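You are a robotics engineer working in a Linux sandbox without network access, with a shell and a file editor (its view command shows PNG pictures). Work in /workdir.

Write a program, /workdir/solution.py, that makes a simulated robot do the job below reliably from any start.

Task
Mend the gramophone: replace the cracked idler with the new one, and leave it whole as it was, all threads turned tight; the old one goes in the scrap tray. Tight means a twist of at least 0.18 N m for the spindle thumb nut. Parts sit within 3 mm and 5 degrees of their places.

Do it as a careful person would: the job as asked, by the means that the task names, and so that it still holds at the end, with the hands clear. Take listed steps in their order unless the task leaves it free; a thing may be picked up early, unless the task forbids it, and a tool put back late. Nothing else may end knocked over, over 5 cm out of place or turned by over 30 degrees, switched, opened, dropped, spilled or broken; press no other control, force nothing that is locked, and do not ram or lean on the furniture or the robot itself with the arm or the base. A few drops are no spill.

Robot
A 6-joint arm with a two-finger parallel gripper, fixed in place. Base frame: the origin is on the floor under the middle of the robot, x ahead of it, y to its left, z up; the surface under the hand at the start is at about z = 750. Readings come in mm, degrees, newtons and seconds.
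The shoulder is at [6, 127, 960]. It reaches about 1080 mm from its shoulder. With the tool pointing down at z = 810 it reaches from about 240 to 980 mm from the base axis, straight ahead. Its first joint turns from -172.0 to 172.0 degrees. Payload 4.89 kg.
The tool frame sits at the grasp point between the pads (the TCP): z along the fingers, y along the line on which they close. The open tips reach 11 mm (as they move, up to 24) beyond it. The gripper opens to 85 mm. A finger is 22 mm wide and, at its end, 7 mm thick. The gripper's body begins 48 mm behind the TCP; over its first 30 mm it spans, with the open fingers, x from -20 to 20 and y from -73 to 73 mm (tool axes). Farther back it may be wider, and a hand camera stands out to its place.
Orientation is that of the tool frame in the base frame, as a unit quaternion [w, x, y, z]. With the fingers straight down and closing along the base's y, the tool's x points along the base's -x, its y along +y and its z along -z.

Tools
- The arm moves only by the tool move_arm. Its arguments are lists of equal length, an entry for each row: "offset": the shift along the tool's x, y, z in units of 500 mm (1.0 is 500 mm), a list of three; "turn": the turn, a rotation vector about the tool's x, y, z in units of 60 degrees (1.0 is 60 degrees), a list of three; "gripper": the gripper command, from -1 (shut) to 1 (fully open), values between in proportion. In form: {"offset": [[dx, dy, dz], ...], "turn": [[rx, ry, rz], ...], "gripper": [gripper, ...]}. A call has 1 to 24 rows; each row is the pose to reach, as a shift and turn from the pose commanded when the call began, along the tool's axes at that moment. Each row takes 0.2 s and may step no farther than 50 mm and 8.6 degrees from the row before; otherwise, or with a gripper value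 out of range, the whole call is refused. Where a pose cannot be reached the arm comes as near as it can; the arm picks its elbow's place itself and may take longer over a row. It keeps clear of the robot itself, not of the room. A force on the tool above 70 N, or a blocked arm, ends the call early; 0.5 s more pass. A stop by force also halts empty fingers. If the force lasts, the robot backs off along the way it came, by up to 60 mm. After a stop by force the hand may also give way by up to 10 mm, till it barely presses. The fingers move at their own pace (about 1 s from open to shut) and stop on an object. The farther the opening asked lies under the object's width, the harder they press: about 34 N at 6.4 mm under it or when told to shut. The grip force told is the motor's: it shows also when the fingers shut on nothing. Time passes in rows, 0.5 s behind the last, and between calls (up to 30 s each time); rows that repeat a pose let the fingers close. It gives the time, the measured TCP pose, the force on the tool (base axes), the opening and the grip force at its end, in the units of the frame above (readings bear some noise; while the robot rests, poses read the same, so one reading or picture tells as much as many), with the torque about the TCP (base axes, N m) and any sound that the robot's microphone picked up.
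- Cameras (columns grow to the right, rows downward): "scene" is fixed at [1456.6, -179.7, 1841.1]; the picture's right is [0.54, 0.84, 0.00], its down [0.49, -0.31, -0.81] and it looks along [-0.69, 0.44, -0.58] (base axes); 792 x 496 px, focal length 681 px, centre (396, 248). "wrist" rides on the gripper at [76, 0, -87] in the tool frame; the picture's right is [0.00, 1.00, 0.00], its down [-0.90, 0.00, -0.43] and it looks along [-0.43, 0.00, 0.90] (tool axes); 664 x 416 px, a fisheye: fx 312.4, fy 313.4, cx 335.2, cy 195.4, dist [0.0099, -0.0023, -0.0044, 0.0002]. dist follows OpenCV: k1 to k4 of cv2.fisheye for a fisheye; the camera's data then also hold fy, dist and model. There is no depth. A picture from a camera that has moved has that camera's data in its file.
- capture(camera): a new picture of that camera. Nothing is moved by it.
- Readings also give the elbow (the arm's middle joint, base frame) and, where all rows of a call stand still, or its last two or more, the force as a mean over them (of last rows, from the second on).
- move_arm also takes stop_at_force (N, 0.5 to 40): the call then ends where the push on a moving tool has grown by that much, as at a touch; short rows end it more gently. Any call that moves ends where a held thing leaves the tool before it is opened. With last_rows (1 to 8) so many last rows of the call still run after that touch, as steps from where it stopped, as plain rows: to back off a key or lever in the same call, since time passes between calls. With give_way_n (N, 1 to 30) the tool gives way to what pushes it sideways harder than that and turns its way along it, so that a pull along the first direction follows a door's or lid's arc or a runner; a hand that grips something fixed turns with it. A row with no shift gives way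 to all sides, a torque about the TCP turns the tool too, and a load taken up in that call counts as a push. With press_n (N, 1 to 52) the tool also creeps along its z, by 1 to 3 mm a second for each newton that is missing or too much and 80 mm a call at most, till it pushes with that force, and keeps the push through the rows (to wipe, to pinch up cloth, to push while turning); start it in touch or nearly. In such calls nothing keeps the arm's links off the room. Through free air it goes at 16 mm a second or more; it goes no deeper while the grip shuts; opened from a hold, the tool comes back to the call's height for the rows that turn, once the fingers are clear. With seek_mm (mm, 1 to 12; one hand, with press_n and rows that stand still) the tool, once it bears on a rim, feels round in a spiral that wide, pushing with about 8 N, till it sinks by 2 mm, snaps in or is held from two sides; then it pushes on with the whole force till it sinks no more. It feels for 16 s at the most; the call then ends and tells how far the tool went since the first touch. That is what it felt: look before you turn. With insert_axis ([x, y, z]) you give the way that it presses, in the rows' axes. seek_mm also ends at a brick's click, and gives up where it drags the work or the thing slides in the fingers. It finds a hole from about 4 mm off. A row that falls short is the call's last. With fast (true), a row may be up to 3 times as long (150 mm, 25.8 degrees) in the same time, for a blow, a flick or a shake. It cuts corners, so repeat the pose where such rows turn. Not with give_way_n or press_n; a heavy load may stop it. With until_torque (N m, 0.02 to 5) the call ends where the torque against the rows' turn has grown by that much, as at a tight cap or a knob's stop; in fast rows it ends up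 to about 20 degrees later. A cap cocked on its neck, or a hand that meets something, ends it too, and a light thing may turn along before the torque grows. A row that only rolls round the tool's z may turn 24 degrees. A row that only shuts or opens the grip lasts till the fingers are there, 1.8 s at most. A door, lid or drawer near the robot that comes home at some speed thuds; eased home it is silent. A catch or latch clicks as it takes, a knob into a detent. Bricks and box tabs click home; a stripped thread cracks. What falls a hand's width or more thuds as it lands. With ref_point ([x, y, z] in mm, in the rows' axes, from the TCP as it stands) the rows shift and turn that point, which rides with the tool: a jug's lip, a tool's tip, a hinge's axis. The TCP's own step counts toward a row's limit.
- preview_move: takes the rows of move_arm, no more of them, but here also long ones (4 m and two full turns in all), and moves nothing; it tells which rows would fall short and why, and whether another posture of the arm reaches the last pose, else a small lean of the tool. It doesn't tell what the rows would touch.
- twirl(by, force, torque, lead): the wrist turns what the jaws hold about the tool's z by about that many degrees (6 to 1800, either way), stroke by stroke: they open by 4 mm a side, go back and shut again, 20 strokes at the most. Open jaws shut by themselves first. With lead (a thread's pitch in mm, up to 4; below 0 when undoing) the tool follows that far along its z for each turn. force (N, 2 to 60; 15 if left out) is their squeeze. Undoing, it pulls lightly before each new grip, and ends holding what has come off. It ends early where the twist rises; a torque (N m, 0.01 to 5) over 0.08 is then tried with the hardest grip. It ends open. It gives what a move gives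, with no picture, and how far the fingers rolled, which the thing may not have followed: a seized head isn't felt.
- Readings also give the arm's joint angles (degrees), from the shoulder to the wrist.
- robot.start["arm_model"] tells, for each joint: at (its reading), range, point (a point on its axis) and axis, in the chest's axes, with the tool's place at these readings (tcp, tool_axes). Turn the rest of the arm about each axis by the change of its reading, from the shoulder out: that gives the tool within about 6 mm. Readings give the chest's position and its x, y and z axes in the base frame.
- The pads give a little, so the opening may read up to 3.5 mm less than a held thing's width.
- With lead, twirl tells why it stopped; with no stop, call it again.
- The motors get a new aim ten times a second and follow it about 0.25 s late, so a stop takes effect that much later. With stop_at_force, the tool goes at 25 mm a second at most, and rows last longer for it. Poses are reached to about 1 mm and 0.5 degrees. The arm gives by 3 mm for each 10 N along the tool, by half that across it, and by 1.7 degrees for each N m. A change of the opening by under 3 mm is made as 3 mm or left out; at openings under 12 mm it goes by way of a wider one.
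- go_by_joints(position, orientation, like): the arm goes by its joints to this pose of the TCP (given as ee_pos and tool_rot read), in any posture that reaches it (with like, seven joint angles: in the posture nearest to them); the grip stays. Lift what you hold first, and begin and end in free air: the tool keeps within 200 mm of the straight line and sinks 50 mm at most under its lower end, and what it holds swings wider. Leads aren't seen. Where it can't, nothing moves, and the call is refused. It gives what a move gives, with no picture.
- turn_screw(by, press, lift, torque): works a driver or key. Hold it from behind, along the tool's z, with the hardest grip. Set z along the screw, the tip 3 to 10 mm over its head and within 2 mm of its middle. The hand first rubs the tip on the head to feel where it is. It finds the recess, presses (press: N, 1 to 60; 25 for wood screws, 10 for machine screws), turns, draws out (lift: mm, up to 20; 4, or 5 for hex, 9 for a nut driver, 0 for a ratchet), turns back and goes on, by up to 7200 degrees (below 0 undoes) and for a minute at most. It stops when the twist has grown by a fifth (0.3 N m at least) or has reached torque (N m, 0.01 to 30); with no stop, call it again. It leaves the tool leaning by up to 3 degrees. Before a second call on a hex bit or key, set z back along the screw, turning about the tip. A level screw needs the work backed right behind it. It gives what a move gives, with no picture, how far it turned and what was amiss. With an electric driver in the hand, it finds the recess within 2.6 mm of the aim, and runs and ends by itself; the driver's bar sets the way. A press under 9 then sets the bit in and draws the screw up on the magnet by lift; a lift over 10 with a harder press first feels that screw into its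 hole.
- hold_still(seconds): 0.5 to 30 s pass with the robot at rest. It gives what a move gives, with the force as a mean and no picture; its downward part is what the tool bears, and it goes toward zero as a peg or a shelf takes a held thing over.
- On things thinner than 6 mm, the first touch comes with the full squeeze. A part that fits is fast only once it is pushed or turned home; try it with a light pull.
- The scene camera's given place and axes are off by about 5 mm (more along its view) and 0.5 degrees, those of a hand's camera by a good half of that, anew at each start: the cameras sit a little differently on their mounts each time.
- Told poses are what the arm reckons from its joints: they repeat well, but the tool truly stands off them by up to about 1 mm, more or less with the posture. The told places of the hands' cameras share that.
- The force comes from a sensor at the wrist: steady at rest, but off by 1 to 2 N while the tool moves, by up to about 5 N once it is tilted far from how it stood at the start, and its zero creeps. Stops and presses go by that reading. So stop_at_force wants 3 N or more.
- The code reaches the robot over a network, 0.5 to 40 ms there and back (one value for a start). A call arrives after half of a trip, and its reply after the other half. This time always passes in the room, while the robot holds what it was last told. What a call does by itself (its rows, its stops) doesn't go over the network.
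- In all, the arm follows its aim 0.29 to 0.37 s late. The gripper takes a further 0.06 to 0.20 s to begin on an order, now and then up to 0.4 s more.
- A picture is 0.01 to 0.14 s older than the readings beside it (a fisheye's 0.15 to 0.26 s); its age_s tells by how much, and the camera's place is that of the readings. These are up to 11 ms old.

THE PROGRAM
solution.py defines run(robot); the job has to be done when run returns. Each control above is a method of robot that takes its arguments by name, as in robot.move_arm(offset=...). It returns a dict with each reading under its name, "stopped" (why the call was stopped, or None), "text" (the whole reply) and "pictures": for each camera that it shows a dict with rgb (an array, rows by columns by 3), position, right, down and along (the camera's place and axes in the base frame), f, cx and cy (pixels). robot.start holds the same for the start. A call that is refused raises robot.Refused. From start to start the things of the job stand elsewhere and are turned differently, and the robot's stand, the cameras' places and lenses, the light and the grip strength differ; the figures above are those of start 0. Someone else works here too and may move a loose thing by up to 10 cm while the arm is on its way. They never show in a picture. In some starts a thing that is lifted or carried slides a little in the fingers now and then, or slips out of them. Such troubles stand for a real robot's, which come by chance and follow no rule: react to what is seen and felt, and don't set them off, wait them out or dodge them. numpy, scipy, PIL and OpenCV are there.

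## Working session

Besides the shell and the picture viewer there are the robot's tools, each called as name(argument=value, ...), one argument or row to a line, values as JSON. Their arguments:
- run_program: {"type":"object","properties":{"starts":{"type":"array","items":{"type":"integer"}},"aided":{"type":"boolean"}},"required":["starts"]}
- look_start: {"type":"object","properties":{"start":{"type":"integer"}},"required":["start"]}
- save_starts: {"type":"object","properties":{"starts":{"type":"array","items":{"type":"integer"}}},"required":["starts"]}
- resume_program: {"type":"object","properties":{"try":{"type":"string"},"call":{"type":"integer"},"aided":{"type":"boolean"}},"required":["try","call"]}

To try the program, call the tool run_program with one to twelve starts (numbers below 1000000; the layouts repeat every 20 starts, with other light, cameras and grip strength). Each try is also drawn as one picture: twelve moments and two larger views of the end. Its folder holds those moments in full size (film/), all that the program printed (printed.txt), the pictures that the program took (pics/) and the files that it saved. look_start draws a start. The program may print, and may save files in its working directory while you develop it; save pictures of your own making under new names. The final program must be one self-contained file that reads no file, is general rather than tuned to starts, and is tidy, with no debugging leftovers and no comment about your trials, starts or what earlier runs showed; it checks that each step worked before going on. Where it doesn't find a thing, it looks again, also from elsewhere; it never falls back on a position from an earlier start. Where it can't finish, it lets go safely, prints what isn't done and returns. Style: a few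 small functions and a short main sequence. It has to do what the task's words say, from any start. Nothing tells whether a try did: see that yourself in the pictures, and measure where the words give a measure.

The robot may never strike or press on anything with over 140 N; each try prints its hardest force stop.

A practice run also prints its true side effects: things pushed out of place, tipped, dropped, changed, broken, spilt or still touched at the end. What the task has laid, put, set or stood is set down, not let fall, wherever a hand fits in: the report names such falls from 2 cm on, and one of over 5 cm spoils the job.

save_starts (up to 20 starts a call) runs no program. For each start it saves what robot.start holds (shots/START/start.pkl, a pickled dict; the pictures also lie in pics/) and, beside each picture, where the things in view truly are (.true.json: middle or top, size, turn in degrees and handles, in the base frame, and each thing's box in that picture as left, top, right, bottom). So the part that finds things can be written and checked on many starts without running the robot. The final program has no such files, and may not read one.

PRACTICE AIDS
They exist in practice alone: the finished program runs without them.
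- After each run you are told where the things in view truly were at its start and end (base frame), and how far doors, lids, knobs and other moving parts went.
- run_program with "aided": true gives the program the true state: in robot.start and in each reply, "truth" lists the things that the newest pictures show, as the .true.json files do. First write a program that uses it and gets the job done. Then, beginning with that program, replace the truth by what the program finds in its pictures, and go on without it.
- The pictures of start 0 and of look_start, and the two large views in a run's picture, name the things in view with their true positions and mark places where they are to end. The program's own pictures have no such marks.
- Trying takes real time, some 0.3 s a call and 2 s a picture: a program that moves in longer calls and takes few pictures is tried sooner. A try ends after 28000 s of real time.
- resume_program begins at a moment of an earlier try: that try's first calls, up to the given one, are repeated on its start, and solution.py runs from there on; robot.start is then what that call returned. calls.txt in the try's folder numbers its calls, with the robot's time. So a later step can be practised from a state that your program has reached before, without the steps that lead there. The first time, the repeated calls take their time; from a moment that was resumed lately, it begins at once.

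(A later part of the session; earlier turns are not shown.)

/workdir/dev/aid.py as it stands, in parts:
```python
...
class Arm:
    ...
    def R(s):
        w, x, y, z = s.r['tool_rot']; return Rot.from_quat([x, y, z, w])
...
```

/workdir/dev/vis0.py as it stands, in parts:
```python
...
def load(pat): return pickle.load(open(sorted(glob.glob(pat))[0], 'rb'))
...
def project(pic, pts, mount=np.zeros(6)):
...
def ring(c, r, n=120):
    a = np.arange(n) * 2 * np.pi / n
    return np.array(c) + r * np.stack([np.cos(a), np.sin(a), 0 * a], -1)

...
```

View /workdir/v/m.png

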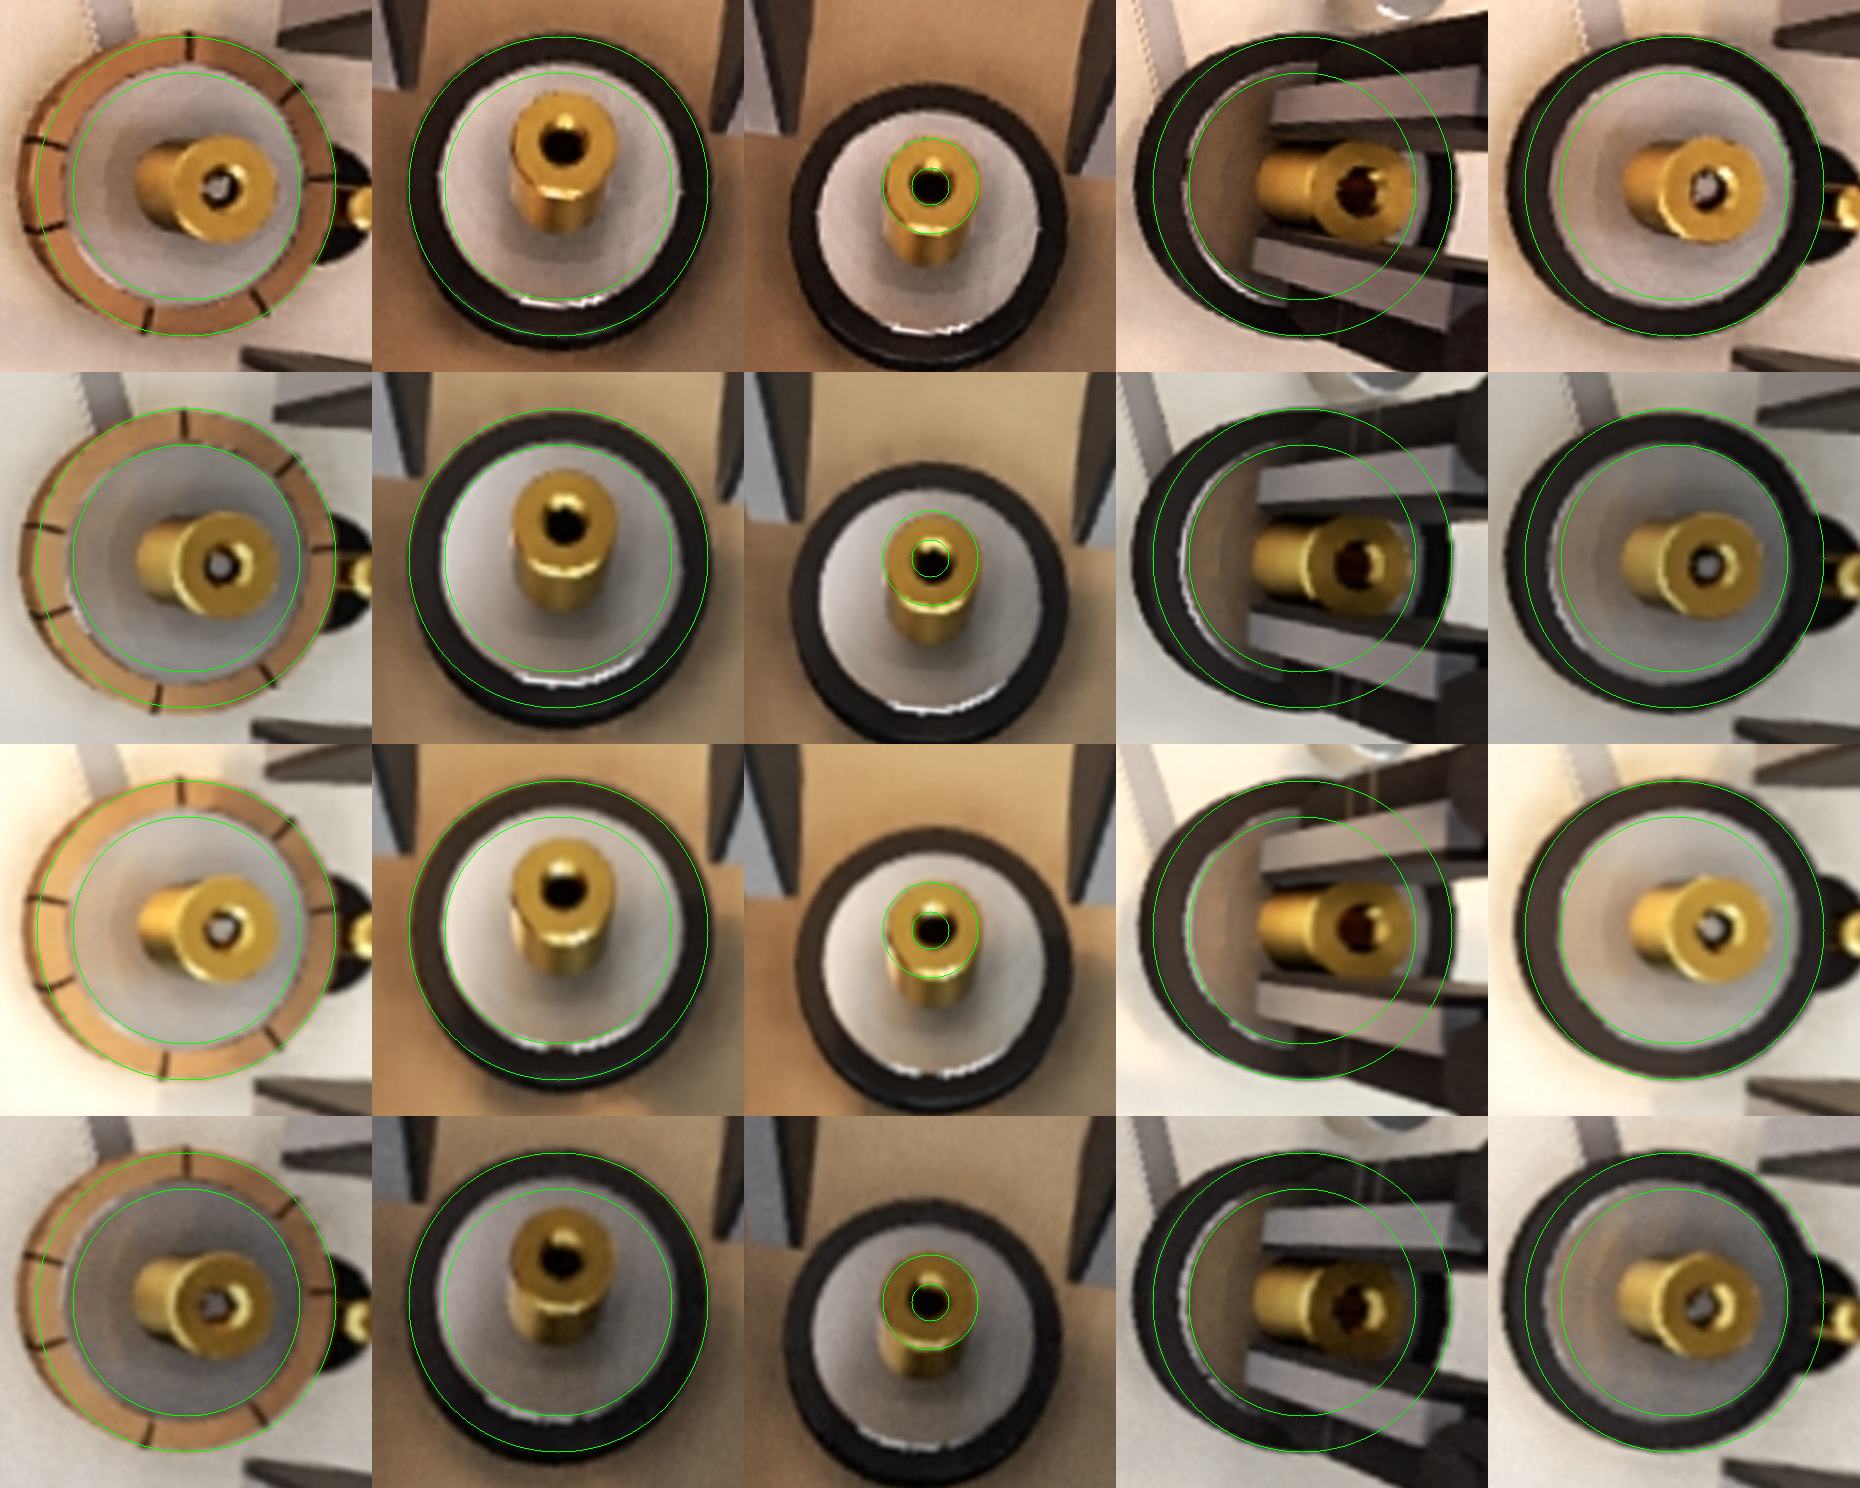

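View /workdir/v/z.png

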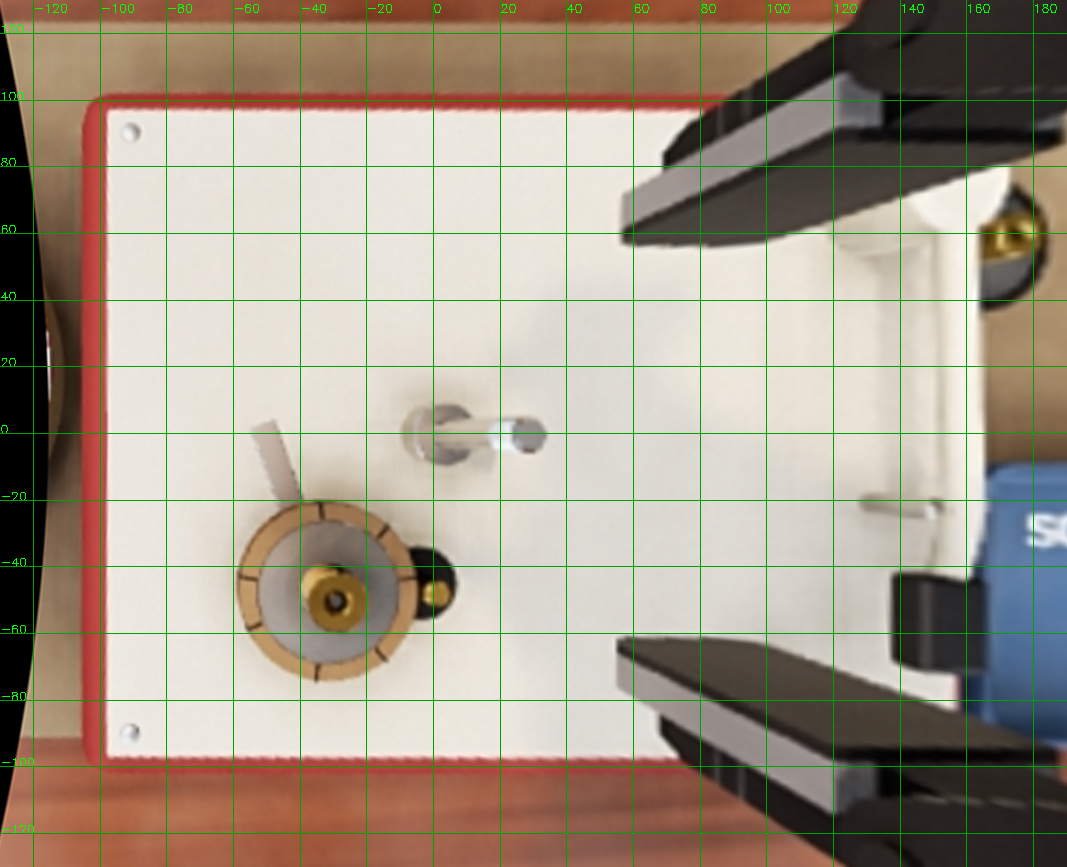

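save_starts(
  starts=[20,21,22,23,24,25,26,27,28,29,30,31,32,33,34,35,36,37,38,39],
)

```text
shots/20: start.pkl, pics/000_scene.true.json, pics/000_wrist.true.json
shots/21: start.pkl, pics/000_scene.true.json, pics/000_wrist.true.json
shots/22: start.pkl, pics/000_scene.true.json, pics/000_wrist.true.json
shots/23: start.pkl, pics/000_scene.true.json, pics/000_wrist.true.json
shots/24: start.pkl, pics/000_scene.true.json, pics/000_wrist.true.json
shots/25: start.pkl, pics/000_scene.true.json, pics/000_wrist.true.json
shots/26: start.pkl, pics/000_scene.true.json, pics/000_wrist.true.json
shots/27: start.pkl, pics/000_scene.true.json, pics/000_wrist.true.json
shots/28: start.pkl, pics/000_scene.true.json, pics/000_wrist.true.json
shots/29: start.pkl, pics/000_scene.true.json, pics/000_wrist.true.json
shots/30: start.pkl, pics/000_scene.true.json, pics/000_wrist.true.json
shots/31: start.pkl, pics/000_scene.true.json, pics/000_wrist.true.json
shots/32: start.pkl, pics/000_scene.true.json, pics/000_wrist.true.json
shots/33: start.pkl, pics/000_scene.true.json, pics/000_wrist.true.json
shots/34: start.pkl, pics/000_scene.true.json, pics/000_wrist.true.json
shots/35: start.pkl, pics/000_scene.true.json, pics/000_wrist.true.json
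shots/36: start.pkl, pics/000_scene.true.json, pics/000_wrist.true.json
shots/37: start.pkl, pics/000_scene.true.json, pics/000_wrist.true.json
shots/38: start.pkl, pics/000_scene.true.json, pics/000_wrist.true.json
shots/39: start.pkl, pics/000_scene.true.json, pics/000_wrist.true.json
```

```bash
cd /workdir; cat > t3.py <<'E'
exec(open('dev/vis0.py').read())
import json, collections
M=pickle.load(open('dev/mounts.pkl','rb'))
def samp(p,pts,m):
    uv=project(p,np.array(pts,float),m); h,w=p['rgb'].shape[:2]
    ok=(uv[:,0]>5)&(uv[:,0]<w-5)&(uv[:,1]>5)&(uv[:,1]<(235 if 'dist' in p else h-5))
    if ok.mean()<.6: return None
    uv=uv[ok].round().astype(int); return np.median(p['rgb'][uv[:,1],uv[:,0]],0)
D=collections.defaultdict(list)
def add(p,T,m,tag):
    if 'gramophone' not in T: return
    g=T['gramophone']; R=Rot.from_euler('z',g['yaw'],degrees=True); o=np.array(g['centre'])*[1,1,0]-R.apply([30,0,0]); B=lambda l:R.apply(np.array(l,float))+o
    it={'deck':B([[-85,75,817],[-85,-75,817],[-75,85,817],[-75,-85,817],[90,70,817]]),'board':B([[400,0,761],[380,120,761],[230,130,761],[-200,140,761],[-285,100,761]]),'table':B([[0,-160,750],[200,-160,750],[0,190,750],[300,190,750]]),
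     'red':B([[-104,y,808] for y in(-60,0,60)] if p['position'][0]<o[0]-120 else [[164,y,800] for y in(-60,0,60)] if p['position'][0]>o[0]+200 else [[-101,y,816] for y in(-60,0,60)])}
    for n,k,r,h in [('gramophone platter','mat',60,6.5),('gramophone platter','hub',16.5,21.5),('spindle thumb nut','nut',9,7),('new idler','tyre',22.5,-2),('cracked idler','tan',22.5,-2),('new idler','ihub',6,10),('new idler','silver',16,-2),('scrap tray','blue',30,-5)]:
        if n in T and ('dist' in p or k in('mat','blue')): it[k]=ring(np.array(T[n]['centre'])+[0,0,h],r,12)
    for k,pts in it.items():
        c=samp(p,pts,m)
        if c is not None: D[k,'dist' in p].append((c,tag))
for s in range(1,7):
    for f in sorted(glob.glob(f'runs/008_start{s}/*.pkl'))[1:]:
        p=pickle.load(open(f,'rb'))
        if 'dist' not in p or any(k in f for k in('grip','held','down')): continue
        add(p,{t['name']:t for t in p['truth']},M[s][:6],f[5:])
for s in range(40):
    st=pickle.load(open(f'shots/{s}/start.pkl','rb'))
    T={t['name']:t for t in json.load(open(f'shots/{s}/pics/000_scene.true.json'))['things']}
    add(st['pictures']['scene'],T,np.zeros(6),s)
    T.pop('new idler',0); T.pop('spindle thumb nut',0); add(st['pictures']['wrist'],T,np.zeros(6),s)
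for k in sorted(D):
    c=np.array([a for a,b in D[k]]); S=c.sum(1)+1
    f=lambda v:np.percentile(v,[2,10,50,90,98]).round(2).tolist()
    print(k,len(c),'V',f(c.max(1)),'(G-B)/S',f((c[:,1]-c[:,2])/S),'(R-G)/S',f((c[:,0]-c[:,1])/S))
print(set(tuple(pickle.load(open(f'shots/{s}/start.pkl','rb'))['chest position']) for s in range(40)))
print([ (s,[t['centre'][2] for t in json.load(open(f'shots/{s}/pics/000_scene.true.json'))['things'] if t['name']=='gramophone']) for s in range(20,40)])
E
python3 t3.py
```

```text
('blue', False) 19 V [111.0, 119.4, 159.5, 173.1, 178.3] (G-B)/S [-0.11, -0.09, -0.05, -0.02, 0.01] (R-G)/S [-0.09, -0.08, -0.01, 0.01, 0.02]
('blue', True) 31 V [92.2, 113.0, 152.0, 181.5, 198.4] (G-B)/S [-0.13, -0.11, -0.08, -0.05, -0.03] (R-G)/S [-0.1, -0.09, -0.06, -0.01, 0.02]
('board', False) 40 V [136.46, 153.6, 185.5, 205.2, 215.0] (G-B)/S [0.06, 0.07, 0.09, 0.11, 0.12] (R-G)/S [0.04, 0.04, 0.07, 0.09, 0.12]
('board', True) 25 V [138.36, 164.2, 187.0, 219.2, 221.0] (G-B)/S [0.04, 0.07, 0.09, 0.1, 0.11] (R-G)/S [0.04, 0.05, 0.06, 0.1, 0.11]
('deck', False) 40 V [139.16, 184.4, 229.0, 253.1, 255.0] (G-B)/S [0.01, 0.01, 0.03, 0.04, 0.05] (R-G)/S [0.0, 0.0, 0.02, 0.07, 0.25]
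('deck', True) 81 V [174.7, 217.0, 244.0, 255.0, 255.0] (G-B)/S [0.01, 0.01, 0.02, 0.03, 0.04] (R-G)/S [-0.0, 0.0, 0.01, 0.03, 0.04]
('hub', True) 73 V [160.42, 178.4, 224.5, 253.6, 255.0] (G-B)/S [0.01, 0.01, 0.03, 0.08, 0.16] (R-G)/S [0.0, 0.01, 0.02, 0.06, 0.09]
('ihub', True) 43 V [84.52, 91.2, 156.5, 211.5, 232.18] (G-B)/S [-0.02, -0.0, 0.19, 0.22, 0.23] (R-G)/S [0.01, 0.02, 0.1, 0.13, 0.15]
('mat', False) 40 V [66.23, 74.7, 105.5, 126.2, 145.44] (G-B)/S [-0.01, -0.0, 0.02, 0.04, 0.05] (R-G)/S [0.01, 0.02, 0.05, 0.06, 0.08]
('mat', True) 52 V [78.0, 85.55, 98.25, 117.8, 142.71] (G-B)/S [-0.01, -0.0, 0.02, 0.04, 0.05] (R-G)/S [0.02, 0.03, 0.04, 0.07, 0.08]
('nut', True) 57 V [98.06, 109.2, 177.0, 214.0, 232.28] (G-B)/S [0.11, 0.21, 0.22, 0.23, 0.24] (R-G)/S [0.03, 0.08, 0.12, 0.14, 0.17]
('red', False) 40 V [47.38, 68.0, 95.5, 129.5, 171.44] (G-B)/S [-0.0, 0.01, 0.02, 0.04, 0.12] (R-G)/S [0.12, 0.43, 0.53, 0.61, 0.63]
('red', True) 104 V [60.0, 92.9, 184.0, 214.0, 223.97] (G-B)/S [0.01, 0.01, 0.03, 0.04, 0.05] (R-G)/S [0.18, 0.31, 0.38, 0.54, 0.66]
('silver', True) 46 V [82.8, 89.25, 146.75, 228.75, 240.6] (G-B)/S [-0.02, -0.0, 0.03, 0.04, 0.05] (R-G)/S [0.0, 0.01, 0.03, 0.06, 0.07]
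('table', False) 40 V [129.89, 146.2, 179.5, 201.05, 217.16] (G-B)/S [0.05, 0.06, 0.08, 0.1, 0.11] (R-G)/S [0.1, 0.12, 0.18, 0.25, 0.3]
('table', True) 13 V [149.5, 159.4, 188.5, 201.0, 205.8] (G-B)/S [0.07, 0.09, 0.09, 0.1, 0.12] (R-G)/S [0.17, 0.19, 0.23, 0.24, 0.28]
('tan', True) 21 V [159.3, 162.0, 174.0, 216.0, 219.8] (G-B)/S [0.09, 0.1, 0.12, 0.12, 0.13] (R-G)/S [0.09, 0.1, 0.12, 0.18, 0.18]
('tyre', True) 43 V [25.84, 33.0, 47.5, 94.0, 108.5] (G-B)/S [-0.01, 0.0, 0.03, 0.07, 0.08] (R-G)/S [0.01, 0.02, 0.06, 0.11, 0.13]
{(-0.2, 0.0, 960.0), (0.1, 0.0, 960.0), (-0.0, 0.1, 960.0), (0.1, 0.0, 960.1), (-0.1, -0.0, 960.0), (-0.1, -0.0, 960.1), (0.1, 0.0, 960.2), (0.0, 0.1, 960.1), (-0.3, 0.0, 959.9), (0.0, 0.1, 960.2), (-0.2, 0.1, 960.0), (0.1, -0.0, 959.9), (0.1, 0.1, 960.0), (0.2, 0.1, 960.0), (0.0, 0.1, 959.9), (0.1, -0.2, 960.1), (-0.2, 0.1, 960.2), (-0.1, 0.1, 960.1), (-0.0, 0.2, 960.0), (0.1, 0.1, 959.9), (-0.2, 0.2, 960.1), (-0.0, -0.1, 960.2), (-0.1, -0.1, 960.0), (-0.1, 0.2, 960.1), (-0.1, -0.1, 960.1), (0.1, -0.1, 960.0), (-0.2, 0.2, 959.9), (0.0, -0.1, 959.9), (-0.1, -0.1, 959.8), (-0.0, 0.0, 960.1), (-0.1, 0.2, 959.9)}
[(20, [819.0]), (21, [819.0]), (22, [819.0]), (23, [819.0]), (24, [819.0]), (25, [819.0]), (26, [819.0]), (27, [819.0]), (28, [819.0]), (29, [819.0]), (30, [819.0]), (31, [819.0]), (32, [819.0]), (33, [819.0]), (34, [819.0]), (35, [819.0]), (36, [819.0]), (37, [819.0]), (38, [819.0]), (39, [819.0])]
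```

```bash
cd /workdir && ls && cat dev/aid.py && cat dev/vis0.py
```

```text
dev
dump.py
mont.py
pics
runs
shots
solution.py
start0
t1.py
t2.py
t3.py
topng.py
v
import numpy as np, cv2, pickle, time
from scipy.spatial.transform import Rotation as Rot

def down(yaw):
    return Rot.from_euler('yz', [180, yaw], degrees=True)

class Arm:
    def __init__(s, robot):
        s.robot = robot; s.r = robot.start; s.g = 1.0; s.n = 0; s.watch = None
    @property
    def p(s): return np.array(s.r['ee_pos'], float)
    @property
    def R(s):
        w, x, y, z = s.r['tool_rot']; return Rot.from_quat([x, y, z, w])
    @property
    def yaw(s):
        j = s.r['joint angles']; x = -s.R.apply([1, 0, 0]); g = j[0] - j[6]
        return g + (np.degrees(np.arctan2(x[1], x[0])) - g + 180) % 360 - 180
    def call(s, offs, turns, **kw):
        s.r = s.robot.move_arm(offset=(np.array(offs) / 500).tolist(), turn=(np.array(turns) / 60).tolist(), gripper=[s.g] * len(offs), **kw)
        s.log()
    def log(s, tag=''):
        r = s.r
        extra = {k: v for k, v in r.items() if k not in STD and 'stopped' not in k and 'mean' not in k}
        t = truth(r, s.watch) if s.watch else None
        if t or extra or tag:
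            print(tag, r['t'], r['ee_pos'], round(s.yaw), 'op', r['opening'], 'F', r['contact_force'], (r['stopped'] or '')[:50], extra or '', *([np.round(s.R.inv().apply(np.array(t['centre']) - s.p), 1), t['tilt']] if t else []))
    def goto(s, p, yaw=None, step=40):
        p = np.array(p, float); yaw = s.yaw if yaw is None else yaw
        while True:
            d, y0 = p - s.p, s.yaw
            n = int(max(1, np.ceil(np.linalg.norm(d) / step), np.ceil(abs(yaw - y0) / 8)))
            fr = [(i + 1) / n for i in range(min(n, 21))]; fr += fr[-1:] * 2
            inv = s.R.inv()
            s.call([inv.apply(d * f) for f in fr], [(inv * down(y0 + f * (yaw - y0))).as_rotvec(degrees=True) for f in fr])
            if s.r['stopped']: raise Lost(s.r['stopped'])
            if n <= 21: break
        if np.linalg.norm(p - s.p) > 6: raise RuntimeError('short')
    def exact(s, p, yaw=None):
        s.goto(p, yaw)
        for k in range(2):
            if np.linalg.norm((s.p - p)[:2]) > 0.5: s.goto(p, yaw)
    def dz(s, dz, step=10, **kw):
        n = int(min(24, max(1, np.ceil(abs(dz) / step)))); v = s.R.inv().apply([0, 0, dz])
        s.call([v * (i + 1) / n for i in range(n)], [[0, 0, 0]] * n, **kw)
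    def grip(s, o):
        s.g = float(np.clip(o / 42.5 - 1, -1, 1)); s.call([[0, 0, 0]], [[0, 0, 0]])
    def pic(s, name, cam='wrist'):
        s.r = s.robot.hold_still(seconds=0.5)
        r = s.robot.capture(camera=cam)
        p = dict(r['pictures'][cam]); p.update(ee_pos=s.r['ee_pos'], tool_rot=s.r['tool_rot'], truth=r.get('truth'), opening=s.r['opening'])
        s.n += 1
        pickle.dump(p, open(f'{s.n:02d}_{name}.pkl', 'wb'))
        return p
class Lost(Exception): pass
STD = {'stopped', 'text', 't', 'ee_pos', 'tool_rot', 'contact_force', 'torque', 'opening', 'grasp_force', 'joint angles', 'elbow', "joints allow a turn about the tool's z of", 'chest position', 'chest axes', 'truth', 'pictures', 'arm_model'}
def truth(r, name):
    for t in r.get('truth') or []:
        if t['name'] == name: return t
P = lambda c, z: np.array([c[0], c[1], z], float)
NUT, PLAT, OLD, NEW = 'spindle thumb nut', 'gramophone platter', 'cracked idler', 'new idler'
GZ = {NUT: 19, PLAT: 30, OLD: 24, NEW: 24}; OPEN = {NUT: 42, PLAT: 58, OLD: 36, NEW: 36}; HALF = {NUT: 7, PLAT: 21.5, OLD: 10, NEW: 10}

def pick(a, name, guess, yaw, tag):
    a.watch = None
    a.goto(P(a.p, max(a.p[2], 940))); a.grip(OPEN[name]); a.goto(P(guess, 940), yaw)
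    t = truth(a.pic(tag + '_far'), name)
    if t is None:
        a.goto(P(guess, 1050), yaw); t = truth(a.pic(tag + '_far2'), name)
    c = np.array(t['centre']); print('pick', name, c, 'moved', np.round(c[:2] - guess[:2]), 'tilt', t['tilt'])
    if t['tilt'] > 10: raise RuntimeError('tilted')
    a.goto(P(c, 940), yaw); a.exact(P(c, c[2] + GZ[name] + 32), yaw)
    c2 = np.array(truth(a.pic(tag + '_near'), name)['centre'])
    if np.linalg.norm(c2 - c) > 2: print('MOVED', c2 - c); return pick(a, name, c2, yaw, tag)
    a.dz(c[2] + GZ[name] - a.p[2]); a.watch = name; a.grip(0); a.pic(tag + '_grip')
    return c

def carry(a, name, xy, yaw, z):
    a.dz(20, 4); 
    if a.r['stopped']: raise Lost(a.r['stopped'])
    a.goto(P(a.p, z), step=20); a.goto(P(xy, z), yaw, step=25)
    if a.r['opening'] < 8: raise Lost('empty')

def put(a, name, xy, yaw, foot, top, tag):
    """foot: where the part's foot ends; top: the height of what it goes over"""
    z = foot + HALF[name] + GZ[name]
    a.exact(P(xy, z + top - foot + 8), yaw)
    t = truth(a.pic(tag + '_held'), name)
    e = np.array(t['centre'])[:2] - a.p[:2]
    if np.linalg.norm(e) > 1.2 and top > foot: a.exact(P(np.array(xy[:2]) - e, a.p[2]), yaw)
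    a.dz(z - 8 - a.p[2], 2, stop_at_force=5)
    if a.r['opening'] < 8: raise Lost('empty')
    if top > foot and truth(a.r, name)['foot_top_z'][0] > foot + 2:
        a.call([[0, 0, 0]] * 4, [[0, 0, 0]] * 4, press_n=8, seek_mm=3); print(a.r['stopped'])
    a.pic(tag + '_down')

def release(a, name, tag):
    a.grip(OPEN[name]); a.watch = None; a.dz(32); t = truth(a.pic(tag + '_left'), name); print('left', t)

def transfer(a, name, guess, yaw0, xy, yaw1, foot, top, tag, first=None):
    for k in range(3):
        try:
            if first and k == 0: first()
            else: guess = pick(a, name, guess, yaw0, tag)
            carry(a, name, xy, yaw1, 940 if name == PLAT else 915)
            put(a, name, xy, yaw1, foot, top, tag)
            return
        except Lost as e:
            print('LOST', name, e, a.p); a.watch = None
            a.goto(P(a.p, 1000)); a.grip(85); p = a.pic(tag + '_lost'); t = truth(p, name) or truth(a.pic(tag + '_losts', 'scene'), name); print(t)
            guess = np.array(t['centre'])
    raise RuntimeError('lost thrice')

def run(robot):
    a = Arm(robot)
    pickle.dump({k: v for k, v in robot.start.items()}, open('00_start.pkl', 'wb'))
    c = np.array(truth(robot.start, NUT)['centre']); yaw = truth(robot.start, 'gramophone')['yaw']
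    B = lambda x, y: c[:2] + Rot.from_euler('z', yaw, degrees=True).apply([x, y, 0])[:2]
    a.goto(P(c, 1060), 0); a.pic('over')
    a.goto(P(c, 980), yaw); a.pic('cal0')
    for k, y in enumerate((180, 90, 0)):
        a.goto(P(c, 915), yaw + y); a.pic(f'cal{k + 1}')
    a.grip(0); a.dz(-20, 2, stop_at_force=4); a.log('touch'); a.dz(10)
    def undo():
        a.grip(40)
        for k in range(6):
            a.exact(P(c, truth(a.r, NUT)['centre'][2] + 19), yaw)
            a.r = robot.twirl(by=-1800, lead=-1.25, force=15, torque=0.6); a.watch = NUT; a.log('twirl')
            if a.r['opening'] < 30: break
        a.g = -1; a.pic('nutoff_grip')
    transfer(a, NUT, c, yaw, B(340, 70), yaw + 90, 761, 761, 'nutoff', undo); release(a, NUT, 'nutoff')
    transfer(a, PLAT, c, yaw, B(-203, 20), yaw, 761, 761, 'platoff'); release(a, PLAT, 'platoff')
    a.goto(P(a.p, 940)); a.goto(P(c, 940), yaw); o = np.array(truth(a.pic('deck'), OLD)['centre'])
    print('idler in deck frame', Rot.from_euler('z', -yaw, degrees=True).apply(o - c).round(1))
    a.goto(P(B(268, -62), 940), yaw); t = truth(a.pic('tray'), 'scrap tray')['centre']; print('tray', t, B(268, -62))
    transfer(a, OLD, o, yaw, t, yaw, 765, 765, 'old'); release(a, OLD, 'old')
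    transfer(a, NEW, B(219, 69), yaw + 90, o, yaw, 822, 842, 'new'); release(a, NEW, 'new')
    transfer(a, PLAT, B(-203, 20), yaw, c, yaw, 822, 877, 'platon'); release(a, PLAT, 'platon')
    transfer(a, NUT, B(340, 70), yaw + 90, c, yaw, 872, 877, 'nuton')
    for k in range(5):
        a.r = robot.twirl(by=1800, lead=1.25, force=15, torque=0.22); a.log('twirl'); a.g = 40 / 42.5 - 1
        if a.r['stopped']: break
        a.exact(P(c, a.p[2]), yaw)
    a.exact(P(c, 891), yaw); release(a, NUT, 'nuton'); a.goto(P(c, 1000))
import numpy as np, cv2, pickle, glob
from scipy.spatial.transform import Rotation as Rot
from scipy.optimize import least_squares
from scipy.ndimage import map_coordinates

def load(pat): return pickle.load(open(sorted(glob.glob(pat))[0], 'rb'))
def tru(p, name):
    for t in p['truth']:
        if t['name'] == name: return t

def project(pic, pts, mount=np.zeros(6)):
    axes = np.array([pic['right'], pic['down'], pic['along']])
    q = ((pts - pic['position']) @ axes.T - mount[:3]) @ Rot.from_rotvec(mount[3:], degrees=True).as_matrix()
    r = np.hypot(q[..., 0], q[..., 1]) + 1e-9
    if 'dist' in pic:
        t = np.arctan2(r, q[..., 2]); k = pic['dist']; t2 = t * t
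        s = t * (1 + t2 * (k[0] + t2 * (k[1] + t2 * (k[2] + t2 * k[3])))) / r
    else: s = 1 / q[..., 2]
    return np.stack([pic['f'] * s * q[..., 0] + pic['cx'], pic.get('fy', pic['f']) * s * q[..., 1] + pic['cy']], -1)

def ring(c, r, n=120):
    a = np.arange(n) * 2 * np.pi / n
    return np.array(c) + r * np.stack([np.cos(a), np.sin(a), 0 * a], -1)

def edges(pic, c, r, mount, w, sign):
    uv = project(pic, ring(c, r), mount); t = np.roll(uv, -1, 0) - np.roll(uv, 1, 0)
    n = np.stack([t[:, 1], -t[:, 0]], -1); n /= np.linalg.norm(n, axis=1)[:, None]
    n *= np.sign(((uv - uv.mean(0)) * n).sum())
    s = np.arange(-w, w + .01, .25)
    xy = uv[:, None] + s[None, :, None] * n[:, None]
    g = cv2.GaussianBlur(pic['rgb'].astype(np.float32).mean(2), (0, 0), 0.8)
    prof = map_coordinates(g, [xy[..., 1], xy[..., 0]], order=3, mode='nearest')
    d = np.gradient(prof, axis=1) * 4 * sign
    k = d.argmax(1); st = d.max(1)
    return uv + s[k][:, None] * n, n, (st > 8) & (k > 0) & (k < len(s) - 1)
def ortho(p,c,half,res,mount):
    g=np.arange(-half,half,res); X,Y=np.meshgrid(c[0]+g,c[1]-g)
    uv=project(p,np.stack([X,Y,0*X+c[2]],-1),mount).astype(np.float32)
    return cv2.remap(p['rgb'],uv[...,0],uv[...,1],cv2.INTER_CUBIC)
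```

```bash
cd /workdir && cat t1.py; cat mont.py; cat topng.py; ls runs; ls runs/008_start3 | head -100; cat shots/0/pics/*.true.json | head -150
```

```text
exec(open('dev/vis0.py').read())
M={}
def ortho(p,c,half,res,mount):
    g=np.arange(-half,half,res); X,Y=np.meshgrid(c[0]+g,c[1]-g)
    uv=project(p,np.stack([X,Y,0*X+c[2]],-1),mount).astype(np.float32)
    return cv2.remap(p['rgb'],uv[...,0],uv[...,1],cv2.INTER_CUBIC)
rows=[]
for s in range(1,7):
    pics=[load(f'runs/008_start{s}/*_cal{k}.pkl') for k in range(4)]+[load(f'runs/008_start{s}/*_over.pkl')]
    c=np.array(tru(pics[0],'spindle thumb nut')['centre'])
    x=np.r_[np.zeros(6),c[:2],84.5]
    for w in (14,6,3,2):
        E=[edges(p,[*x[6:8],850],x[8],x[:6],w,1) for p in pics]
        def res(x):
            out=[((project(p,ring([*x[6:8],850],x[8]),x[:6])-e)*n).sum(1)[ok] for p,(e,n,ok) in zip(pics,E)]
            return np.concatenate(out+[x[:3]/3*.1,x[3:6]/.3*.3])
        r=least_squares(res,x,loss='cauchy',f_scale=.4); x=r.x
    p=pics[1]; axes=np.array([p['right'],p['down'],p['along']]); w_,*v=p['tool_rot']
    print(s,'mount',x[:6].round(2),'dz',(x[:3]@axes)[2].round(2),'c',(x[6:8]-c[:2]).round(2),x[8:].round(2),'med',np.median(abs(r.fun)).round(2),len(r.fun),[np.median(((project(p,ring([*x[6:8],850],x[8]),x[:6])-e)*n).sum(1)[ok]).round(2) for p,(e,n,ok) in zip(pics,E)])
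    M[s]=x
    row=[]
    for p in pics[:4]+[load(f'runs/008_start{s}/*_nutoff_grip.pkl')]:
        cc=[*x[6:8],879]
        if p['opening']<30: cc=np.array(tru(p,'spindle thumb nut')['centre'])+[0,0,7]
        im=ortho(p,cc,20,.125,x[:6]); cv2.circle(im,(160,160),104,(0,255,0),1); cv2.circle(im,(160,160),32,(0,255,0),1); row.append(im)
    rows.append(np.hstack(row))
cv2.imwrite('v/m.png',np.vstack(rows)[:1280,:,::-1])
pickle.dump(M,open('dev/mounts.pkl','wb'))
import sys
from PIL import Image
out=sys.argv[1]; cols=int(sys.argv[2]); sc=float(sys.argv[3]); fs=sys.argv[4:]
ims=[Image.open(f).convert('RGB') for f in fs]
w=int(max(i.width for i in ims)*sc); h=int(max(i.height for i in ims)*sc)
M=Image.new('RGB',(w*cols,h*((len(ims)+cols-1)//cols)))
for k,i in enumerate(ims): M.paste(i.resize((int(i.width*sc),int(i.height*sc)),Image.LANCZOS),((k%cols)*w,(k//cols)*h))
M.save(out)
import sys,pickle,cv2
for f in sys.argv[1:]:
    p=pickle.load(open(f,'rb')); cv2.imwrite(f[:-4]+'.png',p['rgb'][...,::-1])
002_start0
003_start0
004_start0
005_start0
006_start0
007_start0
008_start1
008_start2
008_start3
008_start4
008_start5
008_start6
009_start1
010_start0
00_start.pkl
01_over.pkl
02_cal0.pkl
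03_cal1.pkl
04_cal2.pkl
05_cal3.pkl
06_nutoff_grip.pkl
07_nutoff_held.pkl
08_nutoff_down.pkl
09_nutoff_left.pkl
10_platoff_far.pkl
11_platoff_near.pkl
12_platoff_grip.pkl
13_platoff_held.pkl
14_platoff_down.pkl
15_platoff_left.pkl
16_deck.pkl
17_tray.pkl
18_old_far.pkl
19_old_near.pkl
20_old_grip.pkl
21_old_held.pkl
22_old_down.pkl
23_old_left.pkl
24_new_far.pkl
25_new_near.pkl
26_new_grip.pkl
27_new_held.pkl
28_new_down.pkl
29_new_left.pkl
30_platon_far.pkl
31_platon_near.pkl
32_platon_grip.pkl
33_platon_held.pkl
34_platon_down.pkl
35_platon_left.pkl
36_nuton_far.pkl
37_nuton_near.pkl
38_nuton_grip.pkl
39_nuton_held.pkl
40_nuton_down.pkl
41_nuton_left.pkl
calls.txt
film
film.png
pics
printed.txt
solution.py
{"time_s": 0.0, "things": [{"name": "gramophone", "centre": [255.0, 530.0, 819.0], "size": [270.0, 210.0, 116.0], "yaw": -9.0, "tilt": 0, "foot_top_z": [761.0, 877.0], "box": [327, 222, 442, 312]}, {"name": "new idler", "centre": [451.0, 570.0, 771.0], "size": [49.0, 49.0, 20.0], "yaw": -9.0, "tilt": 0, "foot_top_z": [761.0, 781.0], "box": [429, 300, 450, 316]}, {"name": "gramophone platter", "centre": [225.0, 535.0, 843.0], "size": [169.0, 169.0, 43.0], "yaw": -9.0, "tilt": 0, "foot_top_z": [822.0, 865.0], "box": [344, 220, 411, 268]}, {"name": "spindle thumb nut", "centre": [225.0, 535.0, 872.0], "size": [26.0, 26.0, 14.0], "yaw": -9.0, "tilt": 0, "foot_top_z": [865.0, 879.0], "box": [372, 226, 383, 235]}, {"name": "scrap", "top": [480.0, 433.0, 765.0], "size": [114.0, 94.0], "yaw": -9.0}, {"name": "scrap tray", "centre": [480.0, 433.0, 770.0], "size": [120.0, 100.0, 18.0], "yaw": -9.0, "tilt": 0, "foot_top_z": [761.0, 779.0], "box": [370, 311, 428, 358]}, {"name": "repair board", "centre": [317.0, 540.0, 755.0], "size": [770.0, 270.0, 11.0], "yaw": -9.0, "tilt": 0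, "foot_top_z": [750.0, 761.0], "box": [303, 200, 527, 411]}]}{"time_s": 0.0, "things": [{"name": "gramophone", "centre": [255.0, 530.0, 819.0], "size": [270.0, 210.0, 116.0], "yaw": -9.0, "tilt": 0, "foot_top_z": [761.0, 877.0], "box": [376, -150, 630, 100]}, {"name": "new idler", "centre": [451.0, 570.0, 771.0], "size": [49.0, 49.0, 20.0], "yaw": -9.0, "tilt": 0, "foot_top_z": [761.0, 781.0], "box": [485, 84, 520, 123]}, {"name": "gramophone platter", "centre": [225.0, 535.0, 843.0], "size": [169.0, 169.0, 43.0], "yaw": -9.0, "tilt": 0, "foot_top_z": [822.0, 865.0], "box": [419, -144, 607, 33]}, {"name": "spindle thumb nut", "centre": [225.0, 535.0, 872.0], "size": [26.0, 26.0, 14.0], "yaw": -9.0, "tilt": 0, "foot_top_z": [865.0, 879.0], "box": [508, -90, 550, -52]}, {"name": "scrap", "top": [480.0, 433.0, 765.0], "size": [114.0, 94.0], "yaw": -9.0}, {"name": "scrap tray", "centre": [480.0, 433.0, 770.0], "size": [120.0, 100.0, 18.0], "yaw": -9.0, "tilt": 0, "foot_top_z": [761.0, 779.0], "box": [372, 69, 464, 166]}, {"name": "repair board", "centre": [317.0, 540.0, 755.0], "size": [770.0, 270.0, 11.0], "yaw": -9.0, "tilt": 0, "foot_top_z": [750.0, 761.0], "box": [343, -160, 660, 258]}]}
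```

```bash
cd /workdir && python3 topng.py runs/008_start3/*.pkl 2>/dev/null; python3 topng.py runs/008_start3/0[1-9]*.pkl runs/008_start3/[1-4]*.pkl; python3 mont.py v/a.png 3 0.8 runs/008_start3/{01_over,02_cal0,03_cal1,06_nutoff_grip,09_nutoff_left,10_platoff_far,12_platoff_grip,15_platoff_left,16_deck,17_tray,19_old_near,20_old_grip}.png; python3 mont.py v/b.png 3 0.8 runs/008_start3/{23_old_left,24_new_far,25_new_near,26_new_grip,27_new_held,29_new_left,30_platon_far,33_platon_held,35_platon_left,36_nuton_far,39_nuton_held,41_nuton_left}.png; python3 mont.py v/c.png 4 0.5 $(for i in $(seq 0 19); do ls shots/$i/pics/*scene.png; done)
```

```text
(no output)
```

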